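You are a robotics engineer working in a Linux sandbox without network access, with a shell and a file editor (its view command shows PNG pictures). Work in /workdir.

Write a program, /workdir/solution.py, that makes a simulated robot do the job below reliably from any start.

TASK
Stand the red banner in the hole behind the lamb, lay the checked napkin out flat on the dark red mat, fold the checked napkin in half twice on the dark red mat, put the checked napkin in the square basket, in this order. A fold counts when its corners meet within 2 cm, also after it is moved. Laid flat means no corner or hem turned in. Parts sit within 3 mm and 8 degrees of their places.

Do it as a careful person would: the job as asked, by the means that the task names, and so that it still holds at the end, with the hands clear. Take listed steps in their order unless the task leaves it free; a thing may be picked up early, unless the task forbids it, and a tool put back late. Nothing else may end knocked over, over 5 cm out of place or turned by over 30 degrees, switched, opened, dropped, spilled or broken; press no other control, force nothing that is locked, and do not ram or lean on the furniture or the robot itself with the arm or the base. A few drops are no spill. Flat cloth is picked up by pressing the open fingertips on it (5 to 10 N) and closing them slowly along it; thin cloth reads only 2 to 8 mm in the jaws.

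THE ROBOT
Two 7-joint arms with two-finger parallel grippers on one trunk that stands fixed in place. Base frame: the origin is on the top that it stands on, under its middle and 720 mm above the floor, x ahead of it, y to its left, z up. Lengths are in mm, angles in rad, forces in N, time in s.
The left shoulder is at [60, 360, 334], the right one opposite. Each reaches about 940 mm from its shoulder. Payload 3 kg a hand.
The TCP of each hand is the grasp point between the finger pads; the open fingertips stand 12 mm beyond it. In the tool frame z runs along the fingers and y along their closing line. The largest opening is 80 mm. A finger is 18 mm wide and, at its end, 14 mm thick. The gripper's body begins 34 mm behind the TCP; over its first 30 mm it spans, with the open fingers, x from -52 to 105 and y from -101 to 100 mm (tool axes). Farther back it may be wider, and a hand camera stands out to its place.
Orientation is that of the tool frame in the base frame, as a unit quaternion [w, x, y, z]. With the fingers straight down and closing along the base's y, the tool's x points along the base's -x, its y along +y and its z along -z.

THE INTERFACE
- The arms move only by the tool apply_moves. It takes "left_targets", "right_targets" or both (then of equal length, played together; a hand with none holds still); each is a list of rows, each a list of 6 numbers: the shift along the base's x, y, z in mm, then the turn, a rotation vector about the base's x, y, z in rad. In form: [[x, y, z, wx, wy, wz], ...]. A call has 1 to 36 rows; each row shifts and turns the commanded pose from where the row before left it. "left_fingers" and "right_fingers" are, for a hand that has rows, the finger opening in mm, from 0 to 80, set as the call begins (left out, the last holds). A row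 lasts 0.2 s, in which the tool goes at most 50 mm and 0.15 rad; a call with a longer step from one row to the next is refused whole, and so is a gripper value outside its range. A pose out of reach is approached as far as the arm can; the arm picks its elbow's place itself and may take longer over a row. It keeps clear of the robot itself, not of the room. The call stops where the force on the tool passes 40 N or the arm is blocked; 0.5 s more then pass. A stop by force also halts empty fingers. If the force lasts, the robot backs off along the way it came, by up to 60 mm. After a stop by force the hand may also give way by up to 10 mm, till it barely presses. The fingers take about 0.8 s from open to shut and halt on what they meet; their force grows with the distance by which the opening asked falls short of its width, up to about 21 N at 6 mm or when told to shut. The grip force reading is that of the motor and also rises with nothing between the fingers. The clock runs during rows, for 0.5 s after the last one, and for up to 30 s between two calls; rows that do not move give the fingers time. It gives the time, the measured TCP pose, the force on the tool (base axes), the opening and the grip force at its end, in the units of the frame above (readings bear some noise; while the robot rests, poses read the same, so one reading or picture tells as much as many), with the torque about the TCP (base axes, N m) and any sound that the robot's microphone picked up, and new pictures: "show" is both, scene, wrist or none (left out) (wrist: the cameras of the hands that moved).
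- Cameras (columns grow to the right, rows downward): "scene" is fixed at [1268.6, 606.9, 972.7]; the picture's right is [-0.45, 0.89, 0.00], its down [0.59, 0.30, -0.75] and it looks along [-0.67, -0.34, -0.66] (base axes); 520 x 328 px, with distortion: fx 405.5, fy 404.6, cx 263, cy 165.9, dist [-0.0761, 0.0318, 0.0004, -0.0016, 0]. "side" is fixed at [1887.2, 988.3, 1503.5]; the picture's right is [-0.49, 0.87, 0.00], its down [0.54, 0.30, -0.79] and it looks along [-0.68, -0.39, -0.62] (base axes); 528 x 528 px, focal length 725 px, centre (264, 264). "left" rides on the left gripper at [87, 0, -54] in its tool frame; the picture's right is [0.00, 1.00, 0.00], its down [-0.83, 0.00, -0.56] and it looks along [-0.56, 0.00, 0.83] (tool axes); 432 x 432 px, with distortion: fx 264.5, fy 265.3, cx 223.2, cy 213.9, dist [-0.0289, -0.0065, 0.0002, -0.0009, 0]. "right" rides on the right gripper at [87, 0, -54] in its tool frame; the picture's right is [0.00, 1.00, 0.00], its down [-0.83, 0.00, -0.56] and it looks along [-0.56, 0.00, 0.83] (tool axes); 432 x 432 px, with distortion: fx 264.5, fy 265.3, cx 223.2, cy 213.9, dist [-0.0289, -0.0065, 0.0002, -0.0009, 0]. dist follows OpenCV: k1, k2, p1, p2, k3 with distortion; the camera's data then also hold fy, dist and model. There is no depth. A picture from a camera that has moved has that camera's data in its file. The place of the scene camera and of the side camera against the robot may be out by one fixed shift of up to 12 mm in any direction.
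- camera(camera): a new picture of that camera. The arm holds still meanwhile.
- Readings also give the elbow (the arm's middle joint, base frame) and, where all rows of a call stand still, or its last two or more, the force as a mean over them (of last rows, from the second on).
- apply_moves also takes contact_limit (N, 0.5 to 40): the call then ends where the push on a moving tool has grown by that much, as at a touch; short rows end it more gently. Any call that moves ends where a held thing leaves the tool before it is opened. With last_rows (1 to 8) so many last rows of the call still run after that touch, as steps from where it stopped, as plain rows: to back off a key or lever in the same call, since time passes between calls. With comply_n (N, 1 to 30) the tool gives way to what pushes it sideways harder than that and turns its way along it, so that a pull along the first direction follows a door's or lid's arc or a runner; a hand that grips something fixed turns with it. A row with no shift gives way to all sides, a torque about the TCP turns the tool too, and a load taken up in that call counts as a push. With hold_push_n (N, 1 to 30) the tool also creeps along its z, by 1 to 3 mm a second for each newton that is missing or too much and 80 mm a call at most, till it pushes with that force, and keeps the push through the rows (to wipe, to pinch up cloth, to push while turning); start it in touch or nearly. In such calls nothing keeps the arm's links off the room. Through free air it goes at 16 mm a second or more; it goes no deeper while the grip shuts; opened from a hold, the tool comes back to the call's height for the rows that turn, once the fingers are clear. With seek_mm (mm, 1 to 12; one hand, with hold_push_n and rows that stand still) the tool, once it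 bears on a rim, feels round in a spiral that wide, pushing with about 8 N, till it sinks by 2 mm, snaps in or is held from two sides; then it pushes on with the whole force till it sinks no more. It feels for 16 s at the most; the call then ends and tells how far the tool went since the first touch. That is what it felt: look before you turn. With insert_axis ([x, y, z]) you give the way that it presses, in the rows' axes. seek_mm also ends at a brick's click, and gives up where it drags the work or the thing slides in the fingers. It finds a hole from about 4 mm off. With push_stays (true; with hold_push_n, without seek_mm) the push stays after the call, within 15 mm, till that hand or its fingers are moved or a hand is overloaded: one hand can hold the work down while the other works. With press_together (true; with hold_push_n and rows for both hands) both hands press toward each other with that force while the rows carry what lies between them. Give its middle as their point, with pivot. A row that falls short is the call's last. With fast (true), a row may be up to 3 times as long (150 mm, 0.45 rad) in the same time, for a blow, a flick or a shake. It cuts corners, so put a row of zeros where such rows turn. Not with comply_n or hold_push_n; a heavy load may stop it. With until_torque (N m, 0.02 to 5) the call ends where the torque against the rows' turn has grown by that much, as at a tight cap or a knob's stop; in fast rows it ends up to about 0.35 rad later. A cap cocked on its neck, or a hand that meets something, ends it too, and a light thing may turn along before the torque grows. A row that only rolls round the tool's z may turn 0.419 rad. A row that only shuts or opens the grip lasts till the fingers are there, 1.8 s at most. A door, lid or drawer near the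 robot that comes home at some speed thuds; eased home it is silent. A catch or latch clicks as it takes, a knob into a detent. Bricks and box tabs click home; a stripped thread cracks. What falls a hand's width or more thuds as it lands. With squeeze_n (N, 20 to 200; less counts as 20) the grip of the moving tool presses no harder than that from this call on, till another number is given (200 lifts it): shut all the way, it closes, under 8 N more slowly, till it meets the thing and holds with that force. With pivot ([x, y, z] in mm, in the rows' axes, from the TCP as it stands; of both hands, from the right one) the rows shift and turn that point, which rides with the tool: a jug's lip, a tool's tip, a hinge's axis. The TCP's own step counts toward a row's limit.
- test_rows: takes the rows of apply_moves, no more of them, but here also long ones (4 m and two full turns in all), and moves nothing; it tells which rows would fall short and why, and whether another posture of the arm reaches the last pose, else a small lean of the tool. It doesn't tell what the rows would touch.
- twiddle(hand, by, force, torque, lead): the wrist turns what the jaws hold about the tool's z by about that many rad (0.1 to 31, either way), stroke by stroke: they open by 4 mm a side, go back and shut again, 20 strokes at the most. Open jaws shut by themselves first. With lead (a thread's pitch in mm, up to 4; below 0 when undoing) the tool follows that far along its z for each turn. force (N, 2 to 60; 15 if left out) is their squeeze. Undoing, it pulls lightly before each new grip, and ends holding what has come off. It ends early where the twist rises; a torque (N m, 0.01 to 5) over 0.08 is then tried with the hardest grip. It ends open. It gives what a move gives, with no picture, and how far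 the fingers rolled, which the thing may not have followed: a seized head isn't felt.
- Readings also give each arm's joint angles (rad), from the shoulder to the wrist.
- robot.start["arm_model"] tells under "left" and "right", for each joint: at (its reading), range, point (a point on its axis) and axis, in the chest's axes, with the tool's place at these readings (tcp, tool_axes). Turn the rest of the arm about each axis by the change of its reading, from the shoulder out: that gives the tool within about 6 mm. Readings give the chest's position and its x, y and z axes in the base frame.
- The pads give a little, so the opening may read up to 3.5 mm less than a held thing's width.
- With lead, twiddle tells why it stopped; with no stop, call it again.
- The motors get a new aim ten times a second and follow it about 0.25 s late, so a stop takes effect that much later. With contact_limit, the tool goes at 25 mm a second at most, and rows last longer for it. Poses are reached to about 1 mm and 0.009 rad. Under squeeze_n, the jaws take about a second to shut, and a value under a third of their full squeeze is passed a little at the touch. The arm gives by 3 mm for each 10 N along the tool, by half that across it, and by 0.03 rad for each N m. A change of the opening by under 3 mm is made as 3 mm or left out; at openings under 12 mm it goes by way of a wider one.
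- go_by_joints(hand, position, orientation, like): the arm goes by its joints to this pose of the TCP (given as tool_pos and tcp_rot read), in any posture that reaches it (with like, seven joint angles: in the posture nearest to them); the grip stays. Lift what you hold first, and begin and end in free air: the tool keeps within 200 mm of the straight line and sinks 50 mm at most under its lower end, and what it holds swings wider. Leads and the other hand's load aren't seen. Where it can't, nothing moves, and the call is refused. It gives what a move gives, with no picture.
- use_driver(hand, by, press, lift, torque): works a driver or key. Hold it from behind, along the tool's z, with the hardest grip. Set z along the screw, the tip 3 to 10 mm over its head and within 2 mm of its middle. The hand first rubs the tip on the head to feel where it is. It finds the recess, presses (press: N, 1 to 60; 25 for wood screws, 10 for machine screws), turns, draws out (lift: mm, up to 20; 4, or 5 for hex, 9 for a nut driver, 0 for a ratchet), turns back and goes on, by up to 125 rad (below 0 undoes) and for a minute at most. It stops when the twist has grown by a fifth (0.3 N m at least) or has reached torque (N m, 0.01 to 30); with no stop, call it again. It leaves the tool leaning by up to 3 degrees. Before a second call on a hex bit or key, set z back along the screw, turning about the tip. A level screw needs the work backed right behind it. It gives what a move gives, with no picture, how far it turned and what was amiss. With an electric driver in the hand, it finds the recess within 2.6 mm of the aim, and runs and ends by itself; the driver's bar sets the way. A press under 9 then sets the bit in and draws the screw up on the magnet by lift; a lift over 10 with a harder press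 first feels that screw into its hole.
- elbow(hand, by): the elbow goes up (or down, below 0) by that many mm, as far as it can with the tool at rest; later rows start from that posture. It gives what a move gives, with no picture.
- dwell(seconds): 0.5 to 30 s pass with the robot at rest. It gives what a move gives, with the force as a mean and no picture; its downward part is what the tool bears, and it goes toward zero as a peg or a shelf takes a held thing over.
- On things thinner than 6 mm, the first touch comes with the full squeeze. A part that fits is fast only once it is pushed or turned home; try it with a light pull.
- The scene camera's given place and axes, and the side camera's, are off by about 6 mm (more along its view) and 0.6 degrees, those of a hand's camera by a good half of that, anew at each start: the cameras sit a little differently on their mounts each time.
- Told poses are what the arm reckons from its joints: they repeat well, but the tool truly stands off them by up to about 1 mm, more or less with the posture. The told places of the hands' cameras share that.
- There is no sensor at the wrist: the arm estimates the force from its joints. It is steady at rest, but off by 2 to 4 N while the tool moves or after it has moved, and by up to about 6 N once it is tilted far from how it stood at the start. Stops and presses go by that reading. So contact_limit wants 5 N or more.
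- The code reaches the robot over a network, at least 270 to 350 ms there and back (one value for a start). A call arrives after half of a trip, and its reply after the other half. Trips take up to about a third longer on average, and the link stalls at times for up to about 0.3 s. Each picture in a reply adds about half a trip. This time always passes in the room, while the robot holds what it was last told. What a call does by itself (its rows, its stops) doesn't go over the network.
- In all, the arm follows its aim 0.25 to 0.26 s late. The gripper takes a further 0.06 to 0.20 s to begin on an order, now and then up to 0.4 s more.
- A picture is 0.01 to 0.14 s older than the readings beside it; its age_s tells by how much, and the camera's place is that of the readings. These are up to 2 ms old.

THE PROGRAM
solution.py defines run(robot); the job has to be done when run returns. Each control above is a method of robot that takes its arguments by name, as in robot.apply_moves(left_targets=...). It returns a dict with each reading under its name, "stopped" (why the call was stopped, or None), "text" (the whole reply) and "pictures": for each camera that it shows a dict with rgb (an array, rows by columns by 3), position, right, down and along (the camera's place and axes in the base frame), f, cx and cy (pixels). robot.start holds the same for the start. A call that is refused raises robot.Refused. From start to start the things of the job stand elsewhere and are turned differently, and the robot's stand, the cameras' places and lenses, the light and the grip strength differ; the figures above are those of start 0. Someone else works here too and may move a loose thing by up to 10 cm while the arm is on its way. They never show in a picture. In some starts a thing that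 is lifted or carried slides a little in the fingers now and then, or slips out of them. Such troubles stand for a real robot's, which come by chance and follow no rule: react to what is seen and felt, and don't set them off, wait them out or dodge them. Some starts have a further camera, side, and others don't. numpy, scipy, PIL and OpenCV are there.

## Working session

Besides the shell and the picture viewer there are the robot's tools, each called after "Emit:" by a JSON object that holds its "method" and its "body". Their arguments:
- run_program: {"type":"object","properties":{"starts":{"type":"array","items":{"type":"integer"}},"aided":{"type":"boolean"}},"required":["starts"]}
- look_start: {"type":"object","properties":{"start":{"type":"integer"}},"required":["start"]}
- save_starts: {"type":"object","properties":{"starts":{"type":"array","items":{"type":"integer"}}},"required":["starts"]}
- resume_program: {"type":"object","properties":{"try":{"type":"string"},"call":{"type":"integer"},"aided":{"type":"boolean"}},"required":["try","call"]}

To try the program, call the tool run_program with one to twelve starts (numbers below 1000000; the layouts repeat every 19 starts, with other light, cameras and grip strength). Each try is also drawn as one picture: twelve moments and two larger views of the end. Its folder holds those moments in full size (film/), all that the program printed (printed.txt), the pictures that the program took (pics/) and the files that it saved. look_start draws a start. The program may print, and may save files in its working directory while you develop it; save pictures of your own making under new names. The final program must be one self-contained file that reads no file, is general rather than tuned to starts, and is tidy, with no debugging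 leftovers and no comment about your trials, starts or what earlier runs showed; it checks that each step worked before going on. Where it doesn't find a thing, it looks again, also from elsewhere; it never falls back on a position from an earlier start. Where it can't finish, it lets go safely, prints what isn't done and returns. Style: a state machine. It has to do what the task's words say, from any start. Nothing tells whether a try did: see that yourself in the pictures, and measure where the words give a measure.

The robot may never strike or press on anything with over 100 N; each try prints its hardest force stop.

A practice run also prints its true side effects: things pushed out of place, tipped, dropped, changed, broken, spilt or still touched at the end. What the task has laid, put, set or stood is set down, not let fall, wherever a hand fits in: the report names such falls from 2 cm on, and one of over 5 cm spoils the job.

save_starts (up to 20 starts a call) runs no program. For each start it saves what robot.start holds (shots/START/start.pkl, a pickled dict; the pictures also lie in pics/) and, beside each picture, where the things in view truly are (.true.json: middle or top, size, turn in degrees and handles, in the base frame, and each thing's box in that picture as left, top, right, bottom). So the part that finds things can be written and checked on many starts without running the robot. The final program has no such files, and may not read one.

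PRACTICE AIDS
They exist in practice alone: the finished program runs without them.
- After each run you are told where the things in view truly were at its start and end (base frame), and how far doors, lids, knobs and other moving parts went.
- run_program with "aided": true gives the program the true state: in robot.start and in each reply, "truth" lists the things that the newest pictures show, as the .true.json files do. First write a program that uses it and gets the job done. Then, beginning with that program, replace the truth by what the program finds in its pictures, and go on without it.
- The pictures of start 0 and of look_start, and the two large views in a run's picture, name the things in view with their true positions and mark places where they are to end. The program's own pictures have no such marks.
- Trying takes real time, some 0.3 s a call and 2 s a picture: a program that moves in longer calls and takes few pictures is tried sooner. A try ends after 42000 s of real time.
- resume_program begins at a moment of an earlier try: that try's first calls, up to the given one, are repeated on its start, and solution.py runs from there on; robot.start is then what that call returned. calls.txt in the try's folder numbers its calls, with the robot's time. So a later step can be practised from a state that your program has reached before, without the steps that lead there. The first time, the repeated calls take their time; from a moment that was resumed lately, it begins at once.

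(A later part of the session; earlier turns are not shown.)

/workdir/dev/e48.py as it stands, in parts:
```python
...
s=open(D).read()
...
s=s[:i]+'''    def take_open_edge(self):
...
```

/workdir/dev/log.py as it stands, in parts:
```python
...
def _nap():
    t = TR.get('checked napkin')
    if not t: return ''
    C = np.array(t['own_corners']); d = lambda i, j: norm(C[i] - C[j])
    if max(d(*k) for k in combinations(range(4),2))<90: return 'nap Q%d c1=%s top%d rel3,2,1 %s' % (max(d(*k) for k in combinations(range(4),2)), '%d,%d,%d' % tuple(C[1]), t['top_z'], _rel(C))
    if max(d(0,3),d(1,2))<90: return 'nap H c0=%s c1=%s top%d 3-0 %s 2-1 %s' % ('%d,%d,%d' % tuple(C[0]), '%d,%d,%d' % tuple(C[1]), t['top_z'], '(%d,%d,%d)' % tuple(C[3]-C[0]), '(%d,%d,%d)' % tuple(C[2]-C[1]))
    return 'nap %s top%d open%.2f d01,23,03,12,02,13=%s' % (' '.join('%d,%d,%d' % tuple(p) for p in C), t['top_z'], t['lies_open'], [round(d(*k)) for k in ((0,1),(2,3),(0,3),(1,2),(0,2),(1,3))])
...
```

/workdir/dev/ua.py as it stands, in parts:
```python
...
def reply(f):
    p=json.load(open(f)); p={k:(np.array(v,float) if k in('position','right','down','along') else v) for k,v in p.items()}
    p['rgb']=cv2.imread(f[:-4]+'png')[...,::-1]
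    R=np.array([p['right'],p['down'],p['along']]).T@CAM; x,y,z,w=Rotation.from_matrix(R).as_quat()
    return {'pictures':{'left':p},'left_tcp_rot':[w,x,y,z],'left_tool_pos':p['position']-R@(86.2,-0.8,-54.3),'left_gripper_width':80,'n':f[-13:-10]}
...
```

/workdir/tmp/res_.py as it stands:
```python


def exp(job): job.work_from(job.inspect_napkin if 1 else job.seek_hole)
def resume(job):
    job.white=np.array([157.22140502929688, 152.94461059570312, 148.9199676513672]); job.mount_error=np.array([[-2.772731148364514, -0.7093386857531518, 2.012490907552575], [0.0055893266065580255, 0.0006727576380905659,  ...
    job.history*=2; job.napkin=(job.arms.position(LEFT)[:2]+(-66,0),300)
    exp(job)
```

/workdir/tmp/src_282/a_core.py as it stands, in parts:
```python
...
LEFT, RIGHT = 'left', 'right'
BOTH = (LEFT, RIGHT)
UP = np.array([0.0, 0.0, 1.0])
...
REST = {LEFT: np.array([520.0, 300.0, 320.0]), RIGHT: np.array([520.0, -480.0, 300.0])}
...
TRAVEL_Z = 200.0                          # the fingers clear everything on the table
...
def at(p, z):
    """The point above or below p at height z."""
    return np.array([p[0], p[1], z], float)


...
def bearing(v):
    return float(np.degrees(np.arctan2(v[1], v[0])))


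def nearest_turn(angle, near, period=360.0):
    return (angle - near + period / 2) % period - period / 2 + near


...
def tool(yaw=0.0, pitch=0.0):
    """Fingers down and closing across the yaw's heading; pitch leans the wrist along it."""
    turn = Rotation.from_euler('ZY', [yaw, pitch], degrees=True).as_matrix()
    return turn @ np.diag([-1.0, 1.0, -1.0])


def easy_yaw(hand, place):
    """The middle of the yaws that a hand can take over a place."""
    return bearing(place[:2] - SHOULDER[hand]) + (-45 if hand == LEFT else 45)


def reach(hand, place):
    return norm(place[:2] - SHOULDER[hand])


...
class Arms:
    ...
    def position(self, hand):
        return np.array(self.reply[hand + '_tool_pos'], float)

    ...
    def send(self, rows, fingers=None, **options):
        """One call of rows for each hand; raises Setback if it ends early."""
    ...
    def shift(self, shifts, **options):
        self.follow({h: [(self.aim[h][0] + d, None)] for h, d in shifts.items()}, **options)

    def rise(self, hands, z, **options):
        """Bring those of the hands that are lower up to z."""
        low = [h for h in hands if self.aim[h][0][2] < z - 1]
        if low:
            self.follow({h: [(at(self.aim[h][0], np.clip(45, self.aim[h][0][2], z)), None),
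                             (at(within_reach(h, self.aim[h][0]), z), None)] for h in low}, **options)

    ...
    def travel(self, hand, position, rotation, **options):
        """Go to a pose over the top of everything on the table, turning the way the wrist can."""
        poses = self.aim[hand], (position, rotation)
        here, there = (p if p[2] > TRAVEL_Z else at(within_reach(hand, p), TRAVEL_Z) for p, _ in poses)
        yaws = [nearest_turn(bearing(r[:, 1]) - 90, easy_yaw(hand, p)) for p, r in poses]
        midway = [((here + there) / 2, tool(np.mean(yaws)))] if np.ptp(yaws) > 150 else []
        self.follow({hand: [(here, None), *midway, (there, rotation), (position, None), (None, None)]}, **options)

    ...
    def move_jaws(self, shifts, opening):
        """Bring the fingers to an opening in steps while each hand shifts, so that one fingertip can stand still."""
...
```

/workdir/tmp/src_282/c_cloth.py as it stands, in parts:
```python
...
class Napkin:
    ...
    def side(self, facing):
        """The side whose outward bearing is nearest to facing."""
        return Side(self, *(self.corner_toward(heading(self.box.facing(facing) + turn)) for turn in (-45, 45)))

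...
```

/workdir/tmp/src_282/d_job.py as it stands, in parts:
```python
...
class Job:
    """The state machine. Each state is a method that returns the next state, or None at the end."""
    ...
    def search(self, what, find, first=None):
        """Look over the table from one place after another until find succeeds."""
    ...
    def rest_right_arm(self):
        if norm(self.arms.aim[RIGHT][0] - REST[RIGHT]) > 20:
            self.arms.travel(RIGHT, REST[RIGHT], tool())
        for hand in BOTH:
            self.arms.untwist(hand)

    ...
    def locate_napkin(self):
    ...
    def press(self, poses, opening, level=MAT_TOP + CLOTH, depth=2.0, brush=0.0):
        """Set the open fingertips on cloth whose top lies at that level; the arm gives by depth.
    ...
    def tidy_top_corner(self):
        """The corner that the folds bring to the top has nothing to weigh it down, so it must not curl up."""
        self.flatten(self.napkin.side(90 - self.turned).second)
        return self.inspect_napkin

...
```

```bash
cd /workdir && cat > dev/fl.py <<'E'
import glob,re,sys
for d in sorted(glob.glob('runs/*_start*'),key=lambda s:(int(s.split('/')[1].split('_')[0]),s)):
    n=int(d.split('/')[1].split('_')[0])
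    if n<int(sys.argv[1]): continue
    try: L=open(d+'/log.txt').read().split('\n')
    except: continue
    last=None;out=[]
    pend=False
    for i,l in enumerate(L):
        m=re.search(r'nap .*top(\d+) open.*=\[(.*)\]',l)
        if m:
            v=[int(x) for x in m.group(2).split(',')]
            cur=(min(v[4:]),min(v[:4]),int(m.group(1)))
            if pend:
                nxt=[x.split()[1] for x in L[i:] if x.startswith('==')][:1]
                out.append((last,cur,nxt)); pend=False
            last=cur
        if l.startswith('== tidy_top_corner'): pend=True
    if out: print(d.split('/')[1],out[:2])
E
python3 dev/fl.py 225 | cut -c1-170 | tail -90; sed -n 415,510p src/d_job.py
```

```text
233_start450 [((415, 289, 14), (413, 290, 13), ['fold_once'])]
233_start451 [((409, 288, 11), (407, 288, 11), ['fold_once'])]
233_start452 [((413, 292, 14), (416, 294, 12), ['fold_once'])]
233_start453 [((410, 293, 15), (410, 294, 12), ['fold_once'])]
233_start457 [((416, 295, 11), (418, 296, 11), ['fold_once'])]
233_start461 [((415, 295, 12), (416, 296, 10), ['fold_once'])]
233_start462 [((419, 294, 12), (417, 295, 11), ['fold_once'])]
233_start465 [((419, 294, 12), (417, 293, 11), ['fold_once'])]
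238_start431 [((411, 291, 15), (413, 291, 12), [])]
239_start435 [((404, 290, 26), (407, 292, 13), [])]
242_start466 [((414, 291, 13), (414, 294, 11), ['fold_once'])]
242_start467 [((414, 293, 14), (413, 293, 12), ['fold_once'])]
242_start468 [((413, 290, 12), (413, 290, 12), ['fold_once'])]
242_start469 [((414, 292, 12), (412, 292, 12), ['fold_once'])]
242_start470 [((416, 295, 12), (416, 295, 12), ['fold_once'])]
242_start471 [((414, 293, 12), (410, 290, 12), ['fold_once'])]
242_start472 [((414, 293, 11), (416, 293, 11), ['fold_once'])]
242_start473 [((414, 295, 12), (415, 295, 11), ['fold_once'])]
242_start474 [((412, 291, 14), (414, 291, 12), ['fold_once'])]
242_start475 [((414, 294, 12), (411, 292, 12), ['fold_once'])]
242_start481 [((414, 294, 16), (415, 294, 11), ['fold_once'])]
242_start484 [((419, 296, 11), (416, 294, 10), ['fold_once'])]
245_start476 [((414, 288, 13), (417, 293, 12), ['fold_once'])]
245_start477 [((412, 289, 14), (414, 290, 12), ['fold_once'])]
245_start478 [((415, 294, 14), (415, 294, 11), ['fold_once'])]
245_start479 [((414, 290, 14), (414, 291, 14), ['fold_once'])]
245_start480 [((409, 286, 13), (403, 286, 13), ['fold_once'])]
245_start482 [((414, 292, 11), (412, 292, 12), ['fold_once'])]
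245_start483 [((414, 293, 11), (415, 294, 10), ['fold_once'])]
245_start485 [((413, 292, 16), (413, 294, 14), ['fold_once'])]
245_start486 [((405, 270, 17), (405, 271, 17), ['spread_napkin']), ((395, 263, 19), (395, 263, 19), ['spread_napkin'])]
245_start487 [((413, 293, 14), (414, 294, 10), ['fold_once'])]
245_start500 [((416, 292, 12), (416, 292, 12), ['fold_once'])]
245_start503 [((418, 294, 12), (418, 294, 12), ['fold_once'])]
249_start486 [((418, 293, 11), (415, 294, 10), ['fold_once']), ((394, 285, 13), (393, 281, 14), ['tidy_blunt_corner'])]
255_start488 [((416, 297, 11), (392, 280, 16), [])]
255_start489 [((418, 294, 12), (408, 288, 12), ['inspect_napkin'])]
255_start490 [((414, 294, 12), (409, 288, 13), [])]
255_start491 [((414, 294, 12), (408, 294, 11), [])]
255_start492 [((412, 292, 13), (404, 283, 13), [])]
255_start493 [((413, 292, 12), (404, 288, 12), [])]
255_start494 [((414, 292, 11), (403, 277, 16), [])]
255_start495 [((412, 292, 13), (401, 284, 15), [])]
261_start488 [((412, 293, 13), (413, 295, 13), [])]
261_start489 [((415, 292, 12), (417, 294, 12), [])]
261_start490 [((414, 293, 12), (417, 295, 12), [])]
261_start491 [((413, 292, 13), (414, 294, 13), [])]
261_start492 [((413, 293, 12), (414, 295, 11), [])]
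261_start493 [((412, 292, 12), (413, 292, 12), [])]
261_start494 [((415, 293, 14), (415, 293, 14), [])]
261_start495 [((415, 293, 12), (415, 294, 12), [])]
264_start507 [((414, 294, 13), (412, 292, 12), ['fold_once'])]
264_start508 [((412, 291, 14), (415, 294, 11), ['fold_once'])]
264_start516 [((417, 296, 10), (414, 296, 11), ['fold_once'])]
264_start517 [((414, 294, 12), (414, 294, 11), ['fold_once'])]
264_start518 [((412, 291, 11), (412, 291, 11), ['fold_once'])]
264_start519 [((417, 294, 12), (416, 294, 12), ['fold_once'])]
264_start520 [((413, 290, 11), (411, 291, 11), ['fold_once'])]
264_start521 [((412, 292, 16), (411, 291, 13), ['fold_once'])]
264_start523 [((414, 291, 11), (405, 290, 12), ['fold_once'])]
264_start527 [((414, 294, 11), (407, 290, 11), ['fold_once'])]
264_start528 [((412, 290, 15), (413, 289, 12), ['fold_once'])]
264_start530 [((412, 291, 13), (397, 283, 16), ['fold_once'])]
266_start544 [((414, 294, 12), (414, 294, 12), [])]
267_start544 [((414, 294, 12), (414, 294, 12), [])]
268_start547 [((418, 296, 9), (416, 296, 10), ['fold_once'])]
268_start548 [((412, 289, 14), (416, 293, 11), ['fold_once'])]
268_start549 [((414, 294, 12), (404, 289, 14), ['fold_once'])]
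268_start550 [((414, 289, 11), (416, 290, 12), ['fold_once'])]
268_start551 [((412, 292, 15), (413, 294, 11), ['fold_once'])]
268_start552 [((411, 289, 14), (414, 293, 13), ['fold_once'])]
268_start553 [((413, 293, 14), (407, 291, 12), ['fold_once'])]
268_start554 [((412, 292, 13), (412, 293, 11), ['fold_once'])]
268_start555 [((399, 267, 21), (382, 267, 21), ['spread_napkin']), ((413, 291, 12), (411, 293, 11), ['fold_once'])]
268_start556 [((412, 287, 11), (412, 287, 11), ['fold_once'])]
268_start557 [((417, 294, 12), (414, 294, 12), ['fold_once'])]
268_start558 [((414, 292, 12), (405, 290, 15), ['fold_once'])]
279_start555 [((414, 291, 13), (412, 291, 12), ['fold_once'])]
282_start559 [((412, 291, 13), (413, 292, 11), ['fold_once'])]
282_start560 [((418, 293, 12), (419, 295, 11), ['fold_once'])]
282_start561 [((414, 292, 13), (413, 292, 12), ['fold_once'])]
282_start562 [((413, 292, 12), (416, 294, 12), ['fold_once'])]
282_start563 [((418, 297, 10), (403, 284, 13), ['spread_napkin']), ((408, 290, 19), (417, 295, 19), ['fold_once'])]
282_start564 [((415, 294, 13), (416, 294, 11), ['fold_once'])]
282_start565 [((415, 292, 14), (401, 284, 15), ['tidy_blunt_corner']), ((403, 286, 19), (380, 271, 20), ['spread_napkin'])]
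282_start566 [((414, 290, 13), (414, 290, 12), ['fold_once'])]
282_start567 [((413, 293, 12), (400, 285, 15), ['fold_once'])]
282_start568 [((413, 292, 15), (410, 292, 12), ['fold_once'])]
282_start569 [((412, 289, 16), (416, 294, 11), ['fold_once'])]
282_start570 [((414, 291, 13), (413, 290, 12), ['fold_once'])]

    def open_napkin(self):
        """Hang the napkin from two opposite corners and lay it down as a triangle, which shows two hems."""
        ridge = self.pinch_ridge(self.napkin.diagonal(), 44)
        place = self.work_place()
        ridge.turn = -90
        self.lay_doubled(ridge, place - (155, 20), 0, 212)
        self.napkin, self.trailing = (place + (50, -20), 470), 180
        return self.inspect_napkin

    def spread_napkin(self):
        """Hang the napkin from the two corners of one hem and draw it out over the mat."""
        arms, hem = self.arms, self.napkin.best_hem(self.trailing)
        ridge = self.pinch_ridge(hem.corner_grips(), 47)
        turn, facing = (-90, 0) if nearest_turn(hem.facing - ridge.turn, 0) > 0 else (0, -90)
        self.turned = (self.turned + 90 * round((facing - hem.facing) / 90)) % 180
        place = self.work_place(-60 if self.turned else -100)
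        ridge.swing(place - 30 * heading(facing), 200, turn, step=25)
        ridge.lead(place, facing, [(-170, 310), (-170, 310)], step=25)
        self.check_holding(BOTH)
        descent = (-170, 270), (-125, 225), (45, 75), (108, 36), (98, 25), (100, 20), (100, 16), (112, 16)
        ridge.lead(place, facing, descent, step=[20, 20, 20, 20, 4, 2, 0.8, 4])
        arms.move_jaws({h: at(38 * heading(facing), 0) for h in BOTH}, 66)
        arms.rise(BOTH, TRAVEL_Z, step=25)
        self.napkin, self.trailing = (place, 425), facing + 180
        return self.inspect_napkin

    def smooth_napkin(self):
        """Set a fingertip on each corner of the hem that was laid last, and draw the cloth taut."""
        facing = self.trailing + 180
        hem, slack = self.napkin.side(facing), self.napkin.slack(facing)
        outward = heading(self.napkin.box.facing(facing))
        strokes = [self.mat.nearest(corner.point + (length + 10) * outward + apart * hem.along, -10) - corner.point
                   for corner, length, apart in zip((hem.first, hem.second), slack, (-6, 6))]
        grips = deal([(*grip, stroke) for grip, stroke in zip(hem.corner_grips(-12), strokes)])
        across = bearing(grips[RIGHT][0] - grips[LEFT][0])
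        self.press({hand: (grips[hand][0], tool(across + turn)) for hand, turn in zip(BOTH, (0, 180))}, 30)
        self.arms.shift({hand: at(grips[hand][2], 0) for hand in BOTH}, step=2)
        self.arms.rise(BOTH, TRAVEL_Z, step=25)
        return self.inspect_napkin

    def flatten(self, corner):
        """Brush a corner outward, pinch a pleat just behind its tip and draw it out again; that bends the tip down."""
        arms, outward = self.arms, at(-corner.inward, 0)
        hand = min(BOTH, key=lambda hand: abs(reach(hand, corner.ideal) - 600))
        if hand == RIGHT:
            arms.travel(LEFT, REST[LEFT], tool())
        place = corner.ideal + 31 * corner.inward
        yaw = nearest_turn(bearing(outward) + 90, easy_yaw(hand, place), 180)
        self.press({hand: (place, tool(yaw))}, 40, depth=0.7, brush=-45 * corner.inward)
        arms.move_jaws({hand: -18.5 * outward}, 3)
        arms.move_jaws({hand: 22.5 * outward}, 48)
        arms.rise([hand], TRAVEL_Z, step=25)

    def tidy_top_corner(self):
        """The corner that the folds bring to the top has nothing to weigh it down, so it must not curl up."""
        self.flatten(self.napkin.side(90 - self.turned).second)
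        return self.inspect_napkin

    def tidy_blunt_corner(self):
        """Open a corner that is turned in."""
        self.flatten(self.napkin.bluntest_corner())
        return self.inspect_napkin

    def lay_doubled(self, ridge, start, facing, drop=150.0):
        """Lift a ridge till both halves hang free, and lay them down together from start on."""
        self.arms.rise(BOTH, drop + 20, step=18)
        ridge.swing(start, drop + 20, nearest_turn(facing + 90, -45, 180), step=20)
        self.check_holding(BOTH)
        descent = drop * np.array([(0.07, 1.03), (0.47, 0.88), (0.8, 0.67), (1.1, 0.39)])
        ridge.lead(start, facing, [*descent, (drop + 45, 30), (drop + 65, 24), (drop + 75, 22)], step=[14] * 6 + [4])
        self.arms.move_jaws({h: at(10 * heading(facing), 0) for h in BOTH}, 28)
        self.arms.rise(BOTH, TRAVEL_Z, step=25)

    def fold_once(self):
        """Lift the napkin by the middles of two opposite hems and lay it down doubled, turned as it first lay."""
        ridge = self.pinch_ridge(self.napkin.halving_grips(self.turned), 44)
        place = self.work_place()
        self.lay_doubled(ridge, place + (0, 145), -90)
        self.napkin, self.trailing, self.turned = (place, 410), 90, 0
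        return self.inspect_napkin

    def fold_again(self):
        """Lift the strip by the middles of its long sides and lay it down doubled."""
        hems = self.napkin.side(90)
        grip, _ = hems.middle_grip(4, 1)
        opposite = grip + 124 * left_of(hems.along) + 3 * hems.along
        ridge = self.pinch_ridge([(grip, hems.along), (opposite, hems.along)], 46)
        start = self.mat.nearest(RUNWAY_START, -45)
        self.lay_doubled(ridge, start, RUNWAY)
        self.napkin, self.trailing = (start + 160 * heading(RUNWAY), 220), RUNWAY + 135
        return self.inspect_napkin

    def look_at_corners(self):
        """The outline of the four stacked corners from close by, and the bearing along which they point."""
        course = self.napkin.box.facing(RUNWAY) + 135
```

```bash
cd /workdir && cat dev/res.py && ls -t dev/x*.py | head -14 && grep -l "flatten" dev/x*.py && for f in $(grep -l "flatten" dev/x*.py | sort -V | tail -3); do echo "## $f"; cat $f; done; grep -n "tidy_top_corner" runs/282_start56{3,5,7}/log.txt runs/268_start5{49,58}/log.txt runs/264_start5{23,30}/log.txt; grep -n "def press" -A32 src/d_job.py; grep -n "def move_jaws" -A22 src/a_core.py
```

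```text
# res.py RUN START steps_done 'DEV extras' [files]: builds a solution that resumes with exp(job) (default: run from inspect_napkin)
import sys,pickle,subprocess,numpy as np
run,start,done=map(int,sys.argv[1:4]); w,e,mat,_=pickle.load(open('/workdir/runs/%03d_start%d/keep.pkl'%(run,start),'rb'))
e=e if e.ndim>1 else np.array([e,np.zeros(3)])
open('/workdir/tmp/res_.py','w').write(f'''

def exp(job): job.work_from(job.inspect_napkin if {done} else job.seek_hole)
def resume(job):
    job.white=np.array({w.tolist()}); job.mount_error=np.array({e.tolist()}); job.mat=Box(np.array({mat.tolist()})); job.steps_done={done}; job.hole=np.array({pickle.load(open('/workdir/runs/%03d_start%d/state.pkl'%(run,start),'rb'))['hole'].tolist()})
    job.history*=2; job.napkin=(job.arms.position(LEFT)[:2]+(-66,0),300)
    exp(job)
''')
subprocess.run(['/workdir/mk.sh',"{'resume':resume,%s}"%sys.argv[4],'tmp/res_.py']+sys.argv[5:])
dev/x106.py
dev/x105.py
dev/x104.py
dev/x103.py
dev/x101.py
dev/x102.py
dev/x100.py
dev/x99.py
dev/x98.py
dev/x97.py
dev/x96.py
dev/x95.py
dev/x94.py
dev/x93.py
dev/x99.py
## dev/x99.py

IN, DEPTH = 31, 0.7
def _flatten(self, corner):
    arms, outward = self.arms, at(-corner.inward, 0)
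    hand = min(BOTH, key=lambda hand: abs(reach(hand, corner.ideal) - 600))
    if hand == RIGHT:
        arms.travel(LEFT, REST[LEFT], tool())
    place = corner.ideal + IN * corner.inward
    yaw = nearest_turn(bearing(outward) + 90, easy_yaw(hand, place), 180)
    self.press({hand: (place, tool(yaw))}, 40, depth=DEPTH, brush=-45 * corner.inward)
    arms.move_jaws({hand: -18.5 * outward}, 3)
    arms.move_jaws({hand: 22.5 * outward}, 48)
    arms.rise([hand], TRAVEL_Z, step=25)
Job.flatten = _flatten
def exp(job):
    job.locate_napkin(); c = job.napkin.side(90).second; print('ideal', c.ideal.round(1), 'inward', c.inward.round(2), _nap())
    job.history.append('x'); job.tidy_top_corner(); job.rest_right_arm(); job.locate_napkin(); print(_nap())
runs/282_start563/log.txt:75:== tidy_top_corner after call 50
runs/282_start563/log.txt:127:== tidy_top_corner after call 90
runs/282_start565/log.txt:75:== tidy_top_corner after call 50
runs/282_start565/log.txt:145:== tidy_top_corner after call 104
runs/282_start565/log.txt:198:== tidy_top_corner after call 145
runs/282_start567/log.txt:78:== tidy_top_corner after call 52
runs/268_start549/log.txt:75:== tidy_top_corner after call 50
runs/268_start558/log.txt:76:== tidy_top_corner after call 50
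runs/264_start523/log.txt:75:== tidy_top_corner after call 50
runs/264_start530/log.txt:75:== tidy_top_corner after call 50
301:    def press(self, poses, opening, level=MAT_TOP + CLOTH, depth=2.0, brush=0.0):
302-        """Set the open fingertips on cloth whose top lies at that level; the arm gives by depth.
303-
304-        brush is a shift along which they skim over the cloth on their way there.
305-        """
306-        arms, paths, touch = self.arms, {}, {}
307-        for hand, (place, rotation) in poses.items():
308-            if norm(arms.aim[hand][0] - at(place, 50)) > 120:
309-                arms.travel(hand, at(place, TRAVEL_Z), rotation, fingers=opening)
310-        hover = {hand: [(at(place, level + 45), rotation)] * 3 for hand, (place, rotation) in poses.items()}
311-        arms.follow(hover, fingers=opening)
312-        arms.forget_aims(poses)
313-        for hand, (place, rotation) in poses.items():
314-            lowest = min(rotation[2] @ (side * FINGER_WIDTH / 2, 0, FINGERTIP) for side in (-1, 1))
315-            z = touch[hand] = level + 0.3 - lowest
316-            way = (place - brush, 8), (place - brush, 3), (place, 3), (place, -depth), (place, -depth)
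317-            paths[hand] = [(at(point, z + above), rotation) for point, above in way]
318-        try:
319-            arms.follow(paths, step=[16, 2.5, 4, 0.8, 1])
320-        except Setback:
321-            if any(norm(arms.position(h) - at(poses[h][0], touch[h])) > 3 for h in poses):
322-                raise
323-
324-    def pinch(self, poses, opening, level=MAT_TOP + CLOTH, depth=2.0):
325-        """Press the open fingertips on the cloth and shut them along it."""
326-        arms = self.arms
327-        self.press(poses, opening, level, depth)
328-        tremor = [[0.02 * (-1) ** i, 0, 0, 0, 0, 0] for i in range(6)]
329-        try:
330-            arms.send({h: tremor for h in poses}, 0)
331-        except Setback:
332-            arms.set_fingers(poses, 0)
333-
241:    def move_jaws(self, shifts, opening):
242-        """Bring the fingers to an opening in steps while each hand shifts, so that one fingertip can stand still."""
243-        now = max(self.opening(h) for h in shifts)
244-        steps = max(1, int(abs(opening - now) / 11.5))
245-        for width in np.linspace(now, opening, steps + 1)[1:]:
246-            with suppress(Slipped):
247-                self.follow({h: [(self.aim[h][0] + d / steps, None), (None, None)] for h, d in shifts.items()},
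248-                            fingers=width)
249-
250-
251-class Ridge:
252-    """Both hands, back to back, with a ridge of cloth between them; turn is the bearing from left to right."""
253-
254-    def __init__(self, arms, length, turn, pitch, splay=0.0):
255-        self.arms, self.length, self.turn, self.pitch, self.splay = arms, length, turn, pitch, splay
256-
257-    def _follow(self, stages, **options):
258-        self.arms.follow({hand: [(at(middle + side * (self.length / 2 + 1) * heading(turn), z),
259-                                  tool(turn + yaw, self.pitch)) for middle, z, turn in stages]
260-                          for hand, side, yaw in ((LEFT, -1, self.splay), (RIGHT, 1, 180 - self.splay))}, **options)
261-
262-    def lead(self, origin, facing, waypoints, **options):
263-        """Lead the ridge's middle through waypoints: how far from the origin toward facing, and how high."""
```

```bash
cd /workdir && grep -n "def _nap" -A22 dev/*.py | head -50; cat dev/x98.py | head -40; cat mk.sh
```

```text
dev/e24.py:22:sub(L,"def _nap():",'''def _rel(C):
dev/e24.py-23-    a = 45 if C[0, 1] < 250 else 90; M = np.array([at(heading(a), 0), at(heading(a + 90), 0), UP])
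dev/e24.py-24-    return ''.join('(%d,%d,%d)' % tuple(np.round(M @ (C[i] - C[0]))) for i in (3, 2, 1))
dev/e24.py:25:def _nap():''')
dev/e24.py-26-sub(L,"TRACE.append('[%s]' % _short())","TRACE.append('[%s]' % (_short() + (_rel(np.array(TR['checked napkin']['own_corners'])) if TR and self.history[-2] in ('fold_again', 'draw_into_basket', 'return_basket') else '')))")
--
dev/log.py:12:def _nap():
dev/log.py-13-    t = TR.get('checked napkin')
dev/log.py-14-    if not t: return ''
dev/log.py-15-    C = np.array(t['own_corners']); d = lambda i, j: norm(C[i] - C[j])
dev/log.py-16-    if max(d(*k) for k in combinations(range(4),2))<90: return 'nap Q%d c1=%s top%d rel3,2,1 %s' % (max(d(*k) for k in combinations(range(4),2)), '%d,%d,%d' % tuple(C[1]), t['top_z'], _rel(C))
dev/log.py-17-    if max(d(0,3),d(1,2))<90: return 'nap H c0=%s c1=%s top%d 3-0 %s 2-1 %s' % ('%d,%d,%d' % tuple(C[0]), '%d,%d,%d' % tuple(C[1]), t['top_z'], '(%d,%d,%d)' % tuple(C[3]-C[0]), '(%d,%d,%d)' % tuple(C[2]-C[1]))
dev/log.py-18-    return 'nap %s top%d open%.2f d01,23,03,12,02,13=%s' % (' '.join('%d,%d,%d' % tuple(p) for p in C), t['top_z'], t['lies_open'], [round(d(*k)) for k in ((0,1),(2,3),(0,3),(1,2),(0,2),(1,3))])
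dev/log.py-19-def _short():
dev/log.py-20-    t = TR.get('checked napkin')
dev/log.py-21-    if not t: return ''
dev/log.py-22-    C = np.array(t['own_corners']); D = sorted(round(norm(C[i] - C[j])) for i, j in combinations(range(4), 2))
dev/log.py-23-    return '%.2f%s' % (t['lies_open'], '/%d' % D[-1] if D[-1] < 80 else '/%d,%d' % (D[0], D[1]) if D[1] < 60 else '')
dev/log.py-24-_send = Arms.send
dev/log.py-25-def send(self, rows, fingers=None, **o):
dev/log.py-26-    if DEV.get('pics') and STATE[0] in DEV['pics']: o['show'] = 'both'
dev/log.py-27-    before = self.reply
dev/log.py-28-    try: _send(self, rows, fingers, **o)
dev/log.py-29-    finally:
dev/log.py-30-        Q = self.reply; NCALL[0] += 1
dev/log.py-31-        LOG('  #%d t%.0f' % (NCALL[0], Q['t']), ' | '.join('%s %s F%s w%.1f j%.1f' % (h[0], Q[h + '_tool_pos'], [round(f) for f in Q[h + '_wrist_force']], Q[h + '_gripper_width'], Q[h + '_joint angles'][2]) for h in rows), Q['stopped'] or '', *[l for l in Q['text'].split('\n') if 'sound' in l or 'short' in l])
dev/log.py-32-        if Q is not before and Q.get('pictures'):
dev/log.py-33-            for t in Q.get('truth') or []:
dev/log.py-34-                if 'centre' in t and t['name'] in ('checked napkin', 'easter banner', 'plaster lamb', 'square basket', 'banner block', 'dark red mat'):

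def exp(job):
    job.locate_napkin(); c = job.napkin.side(90).second; print('ideal', c.ideal.round(1), 'inward', c.inward.round(2), _nap())
    job.history.append('x'); job.tidy_top_corner(); job.rest_right_arm(); job.locate_napkin(); print(_nap())
#!/bin/sh
# mk.sh 'DEV dict' [extra files]
cd /workdir; D="$1"; shift; { cat src/[a-z]_*.py; for f in "$@"; do cat $f; done; echo; echo "DEV = $D"; cat dev/log.py; } > solution.py; python3 -m py_compile solution.py
```

```bash
cd /workdir && cat > dev/x107.py <<'E'

IN, DEPTH = 31, 0.7
def _peek(self, hand, tag):
    self.arms.send({hand: [[0] * 6]}, show='both')
    print(tag, np.round(TR['checked napkin']['own_corners'][1]), _nap().split('top')[1], np.round(self.arms.reply[hand + '_wrist_force']), self.arms.position(hand).round(1))
def _flatten(self, corner):
    arms, outward = self.arms, at(-corner.inward, 0)
    hand = min(BOTH, key=lambda hand: abs(reach(hand, corner.ideal) - 600))
    if hand == RIGHT:
        arms.travel(LEFT, REST[LEFT], tool())
    place = corner.ideal + IN * corner.inward
    yaw = nearest_turn(bearing(outward) + 90, easy_yaw(hand, place), 180)
    self.press({hand: (place, tool(yaw))}, 40, depth=DEPTH, brush=-45 * corner.inward)
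    _peek(self, hand, 'pressed')
    arms.move_jaws({hand: -18.5 * outward}, 3)
    _peek(self, hand, 'shut')
    arms.move_jaws({hand: 22.5 * outward}, 48)
    _peek(self, hand, 'open48')
    arms.move_jaws({hand: 10 * outward}, 68)
    _peek(self, hand, 'open68')
    arms.rise([hand], TRAVEL_Z, step=25)
    _peek(self, hand, 'risen')
Job.flatten = _flatten
def exp(job):
    job.locate_napkin(); c = job.napkin.side(90).second; print('ideal', c.ideal.round(1), 'inward', c.inward.round(2), _nap())
    job.history.append('x'); job.tidy_top_corner(); job.rest_right_arm(); job.locate_napkin(); print(_nap())
E
python3 dev/res.py 282 563 1 "" dev/x107.py; ls runs | grep 282_start563
```

```text
282_start563
```

Emit:
{"method": "resume_program", "body": {"try": "282_start563", "call": 50, "aided": true}}

```text
start 563: the program ran to its end; ended at 208 s after 21 calls; force stops 0; side effects: none; picture: runs/283_start563/film.png
truly, at the start (base frame, mm): plaster lamb middle [257.0, 237.0, 40.0], turned 166.0 degrees; easter banner middle [459.0, 201.0, 73.0], turned -88.0 degrees; checked napkin middle [599.0, 322.0, 11.0], its own corners [[504.0, 440.0, 1.0], [507.0, 224.0, 1.0], [690.0, 192.0, 1.0], [683.0, 427.0, 1.0]], 48% lying open; dark red mat top [417.0, -155.0, 4.0], turned -90.0 degrees; square basket top [361.0, 413.0, 5.0], turned -90.0 degrees; square basket middle [361.0, 413.0, 15.0], turned -90.0 degrees; dark red mat middle [417.0, -155.0, 2.0], turned -90.0 degrees; white egg middle [546.0, 742.0, 71.0], turned 0.0 degrees; banner block middle [457.0, 228.0, 12.0], turned -87.0 degrees; white egg middle [494.0, 794.0, 71.0], turned 0.0 degrees; dye bowl middle [290.0, 750.0, 80.0], turned 0.0 degrees
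truly, at the end (base frame, mm): plaster lamb middle [258.0, 238.0, 40.0], turned 166.0 degrees; easter banner middle [325.0, 214.0, 71.0], turned -31.0 degrees; checked napkin middle [489.0, -116.0, 5.0], its own corners [[627.0, 55.0, 5.0], [341.0, 19.0, 5.0], [355.0, -274.0, 6.0], [651.0, -246.0, 5.0]], 100% lying open; dark red mat top [417.0, -155.0, 4.0], turned -90.0 degrees; square basket top [361.0, 413.0, 5.0], turned -90.0 degrees; small t-shirt middle [369.0, -584.0, 52.0], its own corners (two of the hem, then the upper outer ends) [[479.0, -559.0, 55.0], [476.0, -634.0, 49.0], [397.0, -651.0, 51.0], [400.0, -521.0, 52.0]], the middle of its top edge [480.0, -582.0, 51.0], 29% lying open; folded t-shirt middle [376.0, -582.0, 31.0], turned -89.0 degrees; folded t-shirt middle [387.0, -589.0, 10.0], turned -91.0 degrees; dark red mat middle [417.0, -155.0, 2.0], turned -90.0 degrees
ideal [332.3  25.8] inward [ 0.77 -0.64] nap 627,55,5 332,24,5 355,-274,6 651,-246,5 top10 open1.00 d01,23,03,12,02,13=[297, 297, 302, 299, 427, 418]
pressed [332.  24.   4.] 10 open1.00 d01,23,03,12,02,13=[297, 297, 302, 299, 427, 418] [ 0. -0.  2.] [356.    5.6  17.7]
shut [361.   0.   4.] 16 open0.98 d01,23,03,12,02,13=[272, 297, 302, 274, 427, 380] [ 0. -1.  3.] [370.4  -6.4  17.6]
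open48 [343.  16.   5.] 15 open0.99 d01,23,03,12,02,13=[287, 297, 302, 290, 427, 404] [ 2. -1.  2.] [352.8   7.9  17.3]
open68 [343.  17.   5.] 14 open0.99 d01,23,03,12,02,13=[287, 297, 302, 291, 427, 405] [ 0. -1. -0.] [345.2  14.5  17.6]
risen [341.  19.   5.] 11 open1.00 d01,23,03,12,02,13=[288, 297, 302, 293, 427, 408] [ 0. -0. -1.] [344.7  14.2 199.5]
nap 627,55,5 341,19,5 355,-274,6 651,-246,5 top11 open1.00 d01,23,03,12,02,13=[288, 297, 302, 293, 427, 408]
tidy t=208 real 75
```

```bash
cd /workdir && for n in 93 94 95; do echo "## $n"; grep -v "^$" dev/x$n.py | cut -c1-170 | head -30; done; grep -n "depth=\|move_jaws" dev/e6[0-7].py | cut -c1-200
```

```text
## 93
def exp(job):
    import re
    arms = job.arms; hand = RIGHT; p0, rot0 = arms.aim[hand]; yaw = bearing(rot0[:, 1]) - 90; print('yaw %.1f' % yaw)
    for name, tests in DEV['tests'].items():
        ev = []
        for n, (dx, dy, pitch, dyaw, depth) in enumerate(tests):
            rot = tool(yaw + dyaw, pitch); lowest = min(rot[2] @ (s * 9, 0, 12) for s in (-1, 1)); z = 5.6 - lowest; p = (p0 + rot0 @ (dx, dy, 0))[:2]
            try: arms.follow({hand: [(at(arms.aim[hand][0], z + 4), None)] + [(at(p, z + a), rot) for a in (4, 4, 1.6, -depth, -depth)]}, step=[8, 4, 4, 2.5, 0.8, 1])
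            except Setback as s:
                m = re.search(r'at (\d+) N', str(s)); ev.append('%g,%g:%s' % (dx, dy, m and m[1]))
                with suppress(Setback): arms.go(hand, picture=True); ev[-1] += str((arms.rotation(hand).T @ (TR['checked napkin']['own_corners'][3] - arms.position(hand))
        print(name, len(tests), *ev)
    arms.rise([hand], 60)
## 94
def exp(job):
    import re
    arms = job.arms; hand = RIGHT; p0, rot0 = arms.aim[hand]; yaw = bearing(rot0[:, 1]) - 90; rng = np.random.default_rng(1); res = {k: [] for k in DEV['tests']}
    for n in range(DEV['n']):
        d = np.array([-0.3, 1.0]) + rng.normal(0, DEV.get('sd', 0.4), 2)
        for name, o in DEV['tests'].items():
            rot = tool(yaw + o.get('yaw', 0), o.get('pitch', 0)); lowest = min(rot[2] @ (s * 9, 0, 12) for s in (-1, 1)); z = 5.6 - lowest; p = p0[:2] + d + (rot0 @ (*o.g
            try:
                arms.follow({hand: [(at(arms.aim[hand][0], z + 4), None)] + [(at(p, z + o.get('up', 33)), rot)] * (2 + o.get('wait', 0))})
                arms.follow({hand: [(at(p, z + min(a, o.get('up', 33))), rot) for a in (8, 3, 3, -depth, -depth)]}, step=[16, 2.5, 4, o.get('v', 0.8), 1])
            except Setback as s:
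                m = re.search(r'row (\d+).*at (\d+) N', str(s)); res[name].append('%d:%s' % (n, m and 'r%s/%s' % m.groups()))
    print(res); arms.rise([hand], 60)
## 95
def _stress(job):
    import re
    arms = job.arms; hand = RIGHT; rng = np.random.default_rng(int(job.mat.centre[0] * 100)); res = {k: [] for k in DEV['tests']}
    arms.travel(LEFT, REST[LEFT], tool()); last = None; done = 0
    try:
        for n in range(DEV['n']):
            ci = (3, 1)[n // 6 % 2]
            for name, o in DEV['tests'].items():
                C = np.array(TR['checked napkin']['own_corners']); out = unit((C[ci] - C.mean(0))[:2])
                if TR['checked napkin']['lies_open'] < 0.9: raise Stop
                yaw = nearest_turn(bearing(out) + 90 + o.get('yaw', 0) + rng.normal(0, 2), easy_yaw(hand, C[ci]), 180)
                rot = tool(yaw, o.get('pitch', 0)); edge = min((rot @ (s * 9, 0, 12) for s in (-1, 1)), key=lambda p: p[2]); z = 5.6 - edge[2]
                p = C[ci, :2] - o.get('along', 27) * out + rng.normal(0, 2, 2) - (edge[:2] if o.get('pitch') else 0); depth = o.get('depth', 2.4); up = o.get('up', 33)
                LOG('VAR', name, ci, C[ci])
                try:
                    if last != ci: arms.travel(hand, at(p, 50), rot, fingers=40); last = ci
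                    arms.follow({hand: [(at(arms.aim[hand][0], max(z + 4, arms.aim[hand][0][2])), None)] + [(at(p, z + up), rot)] * (3 + o.get('wait', 0))}, picture=name 
                    arms.follow({hand: [(at(p, z + min(a, up)), rot) for a in (8, 3, 3, -depth, -depth)]}, step=[16, 2.5, 4, o.get('v', 0.8), 1])
                except Setback as s:
                    m = re.search(r'row (\d+).*at (\d+) N', str(s)); res[name].append('%d:%s' % (n, m and m[2]))
                    with suppress(Setback): arms.go(hand, picture=True)
            done += 1
    finally: print(done, {k: ' '.join(v) for k, v in res.items() if v}); TRACE.clear(); arms.rise([hand], 60)
    raise Stop
_stress.__name__ = 'tidy_top_corner'; Job.tidy_top_corner = _stress
dev/e63.py:16:sub(D,'''depth=1.2, brush''','''depth=0.7, brush''')
```

```bash
cd /workdir && python3 - <<'E'
s=open('dev/x107.py').read()
s=s.replace("""    arms.move_jaws({hand: 22.5 * outward}, 48)
    _peek(self, hand, 'open48')
    arms.move_jaws({hand: 10 * outward}, 68)
    _peek(self, hand, 'open68')
""","""    arms.shift({hand: -DEV['dz'] * UP}, step=0.8)
    _peek(self, hand, 'deeper')
    arms.move_jaws({hand: 22.5 * outward}, 48)
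    _peek(self, hand, 'open48')
""").replace("IN, DEPTH = 31, 0.7","DEPTH = 0.7").replace("IN * corner","DEV['in'] * corner")
open('dev/x108.py','w').write(s)
E
python3 dev/res.py 282 563 1 "'dz':1.0,'in':31" dev/x108.py
```

```text
(no output)
```

Emit:
{"method": "resume_program", "body": {"try": "282_start563", "call": 50, "aided": true}}

```text
start 563: the program ran to its end; ended at 208 s after 21 calls; force stops 0; side effects: none; picture: runs/284_start563/film.png
truly, at the start (base frame, mm): plaster lamb middle [257.0, 237.0, 40.0], turned 166.0 degrees; easter banner middle [459.0, 201.0, 73.0], turned -88.0 degrees; checked napkin middle [599.0, 322.0, 11.0], its own corners [[504.0, 440.0, 1.0], [507.0, 224.0, 1.0], [690.0, 192.0, 1.0], [683.0, 427.0, 1.0]], 48% lying open; dark red mat top [417.0, -155.0, 4.0], turned -90.0 degrees; square basket top [361.0, 413.0, 5.0], turned -90.0 degrees; square basket middle [361.0, 413.0, 15.0], turned -90.0 degrees; dark red mat middle [417.0, -155.0, 2.0], turned -90.0 degrees; white egg middle [546.0, 742.0, 71.0], turned 0.0 degrees; banner block middle [457.0, 228.0, 12.0], turned -87.0 degrees; white egg middle [494.0, 794.0, 71.0], turned 0.0 degrees; dye bowl middle [290.0, 750.0, 80.0], turned 0.0 degrees
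truly, at the end (base frame, mm): plaster lamb middle [258.0, 238.0, 40.0], turned 166.0 degrees; easter banner middle [325.0, 214.0, 71.0], turned -31.0 degrees; checked napkin middle [486.0, -115.0, 5.0], its own corners [[623.0, 55.0, 5.0], [333.0, 22.0, 5.0], [355.0, -274.0, 6.0], [650.0, -244.0, 5.0]], 100% lying open; dark red mat top [417.0, -155.0, 4.0], turned -90.0 degrees; square basket top [361.0, 413.0, 5.0], turned -90.0 degrees; small t-shirt middle [369.0, -584.0, 52.0], its own corners (two of the hem, then the upper outer ends) [[479.0, -559.0, 55.0], [476.0, -634.0, 49.0], [397.0, -651.0, 51.0], [400.0, -521.0, 52.0]], the middle of its top edge [480.0, -582.0, 51.0], 29% lying open; folded t-shirt middle [376.0, -582.0, 31.0], turned -89.0 degrees; folded t-shirt middle [387.0, -589.0, 10.0], turned -91.0 degrees; dark red mat middle [417.0, -155.0, 2.0], turned -90.0 degrees
ideal [332.7  25.7] inward [ 0.77 -0.63] nap 627,55,5 332,24,5 355,-274,6 651,-246,5 top10 open1.00 d01,23,03,12,02,13=[297, 297, 302, 299, 427, 418]
pressed [332.  24.   4.] 10 open1.00 d01,23,03,12,02,13=[297, 297, 302, 299, 427, 418] [ 1. -2.  0.] [357.5   6.8  17.8]
shut [361.   0.   4.] 16 open0.98 d01,23,03,12,02,13=[268, 296, 301, 274, 424, 379] [0. 0. 2.] [371.8  -5.1  17.6]
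deeper [361.   0.   4.] 16 open0.98 d01,23,03,12,02,13=[268, 297, 301, 274, 424, 380] [-0. -1.  5.] [371.8  -5.1  17.5]
open48 [331.  25.   4.] 11 open1.00 d01,23,03,12,02,13=[294, 297, 300, 300, 424, 417] [ 2. -1.  4.] [354.8   8.5  17.6]
risen [333.  22.   5.] 10 open1.00 d01,23,03,12,02,13=[292, 297, 300, 297, 424, 414] [ 0. -1. -1.] [353.8   8.8 199.6]
nap 623,55,5 333,22,5 355,-274,6 650,-244,5 top10 open1.00 d01,23,03,12,02,13=[292, 297, 300, 297, 424, 414]
tidy t=207 real 68
```

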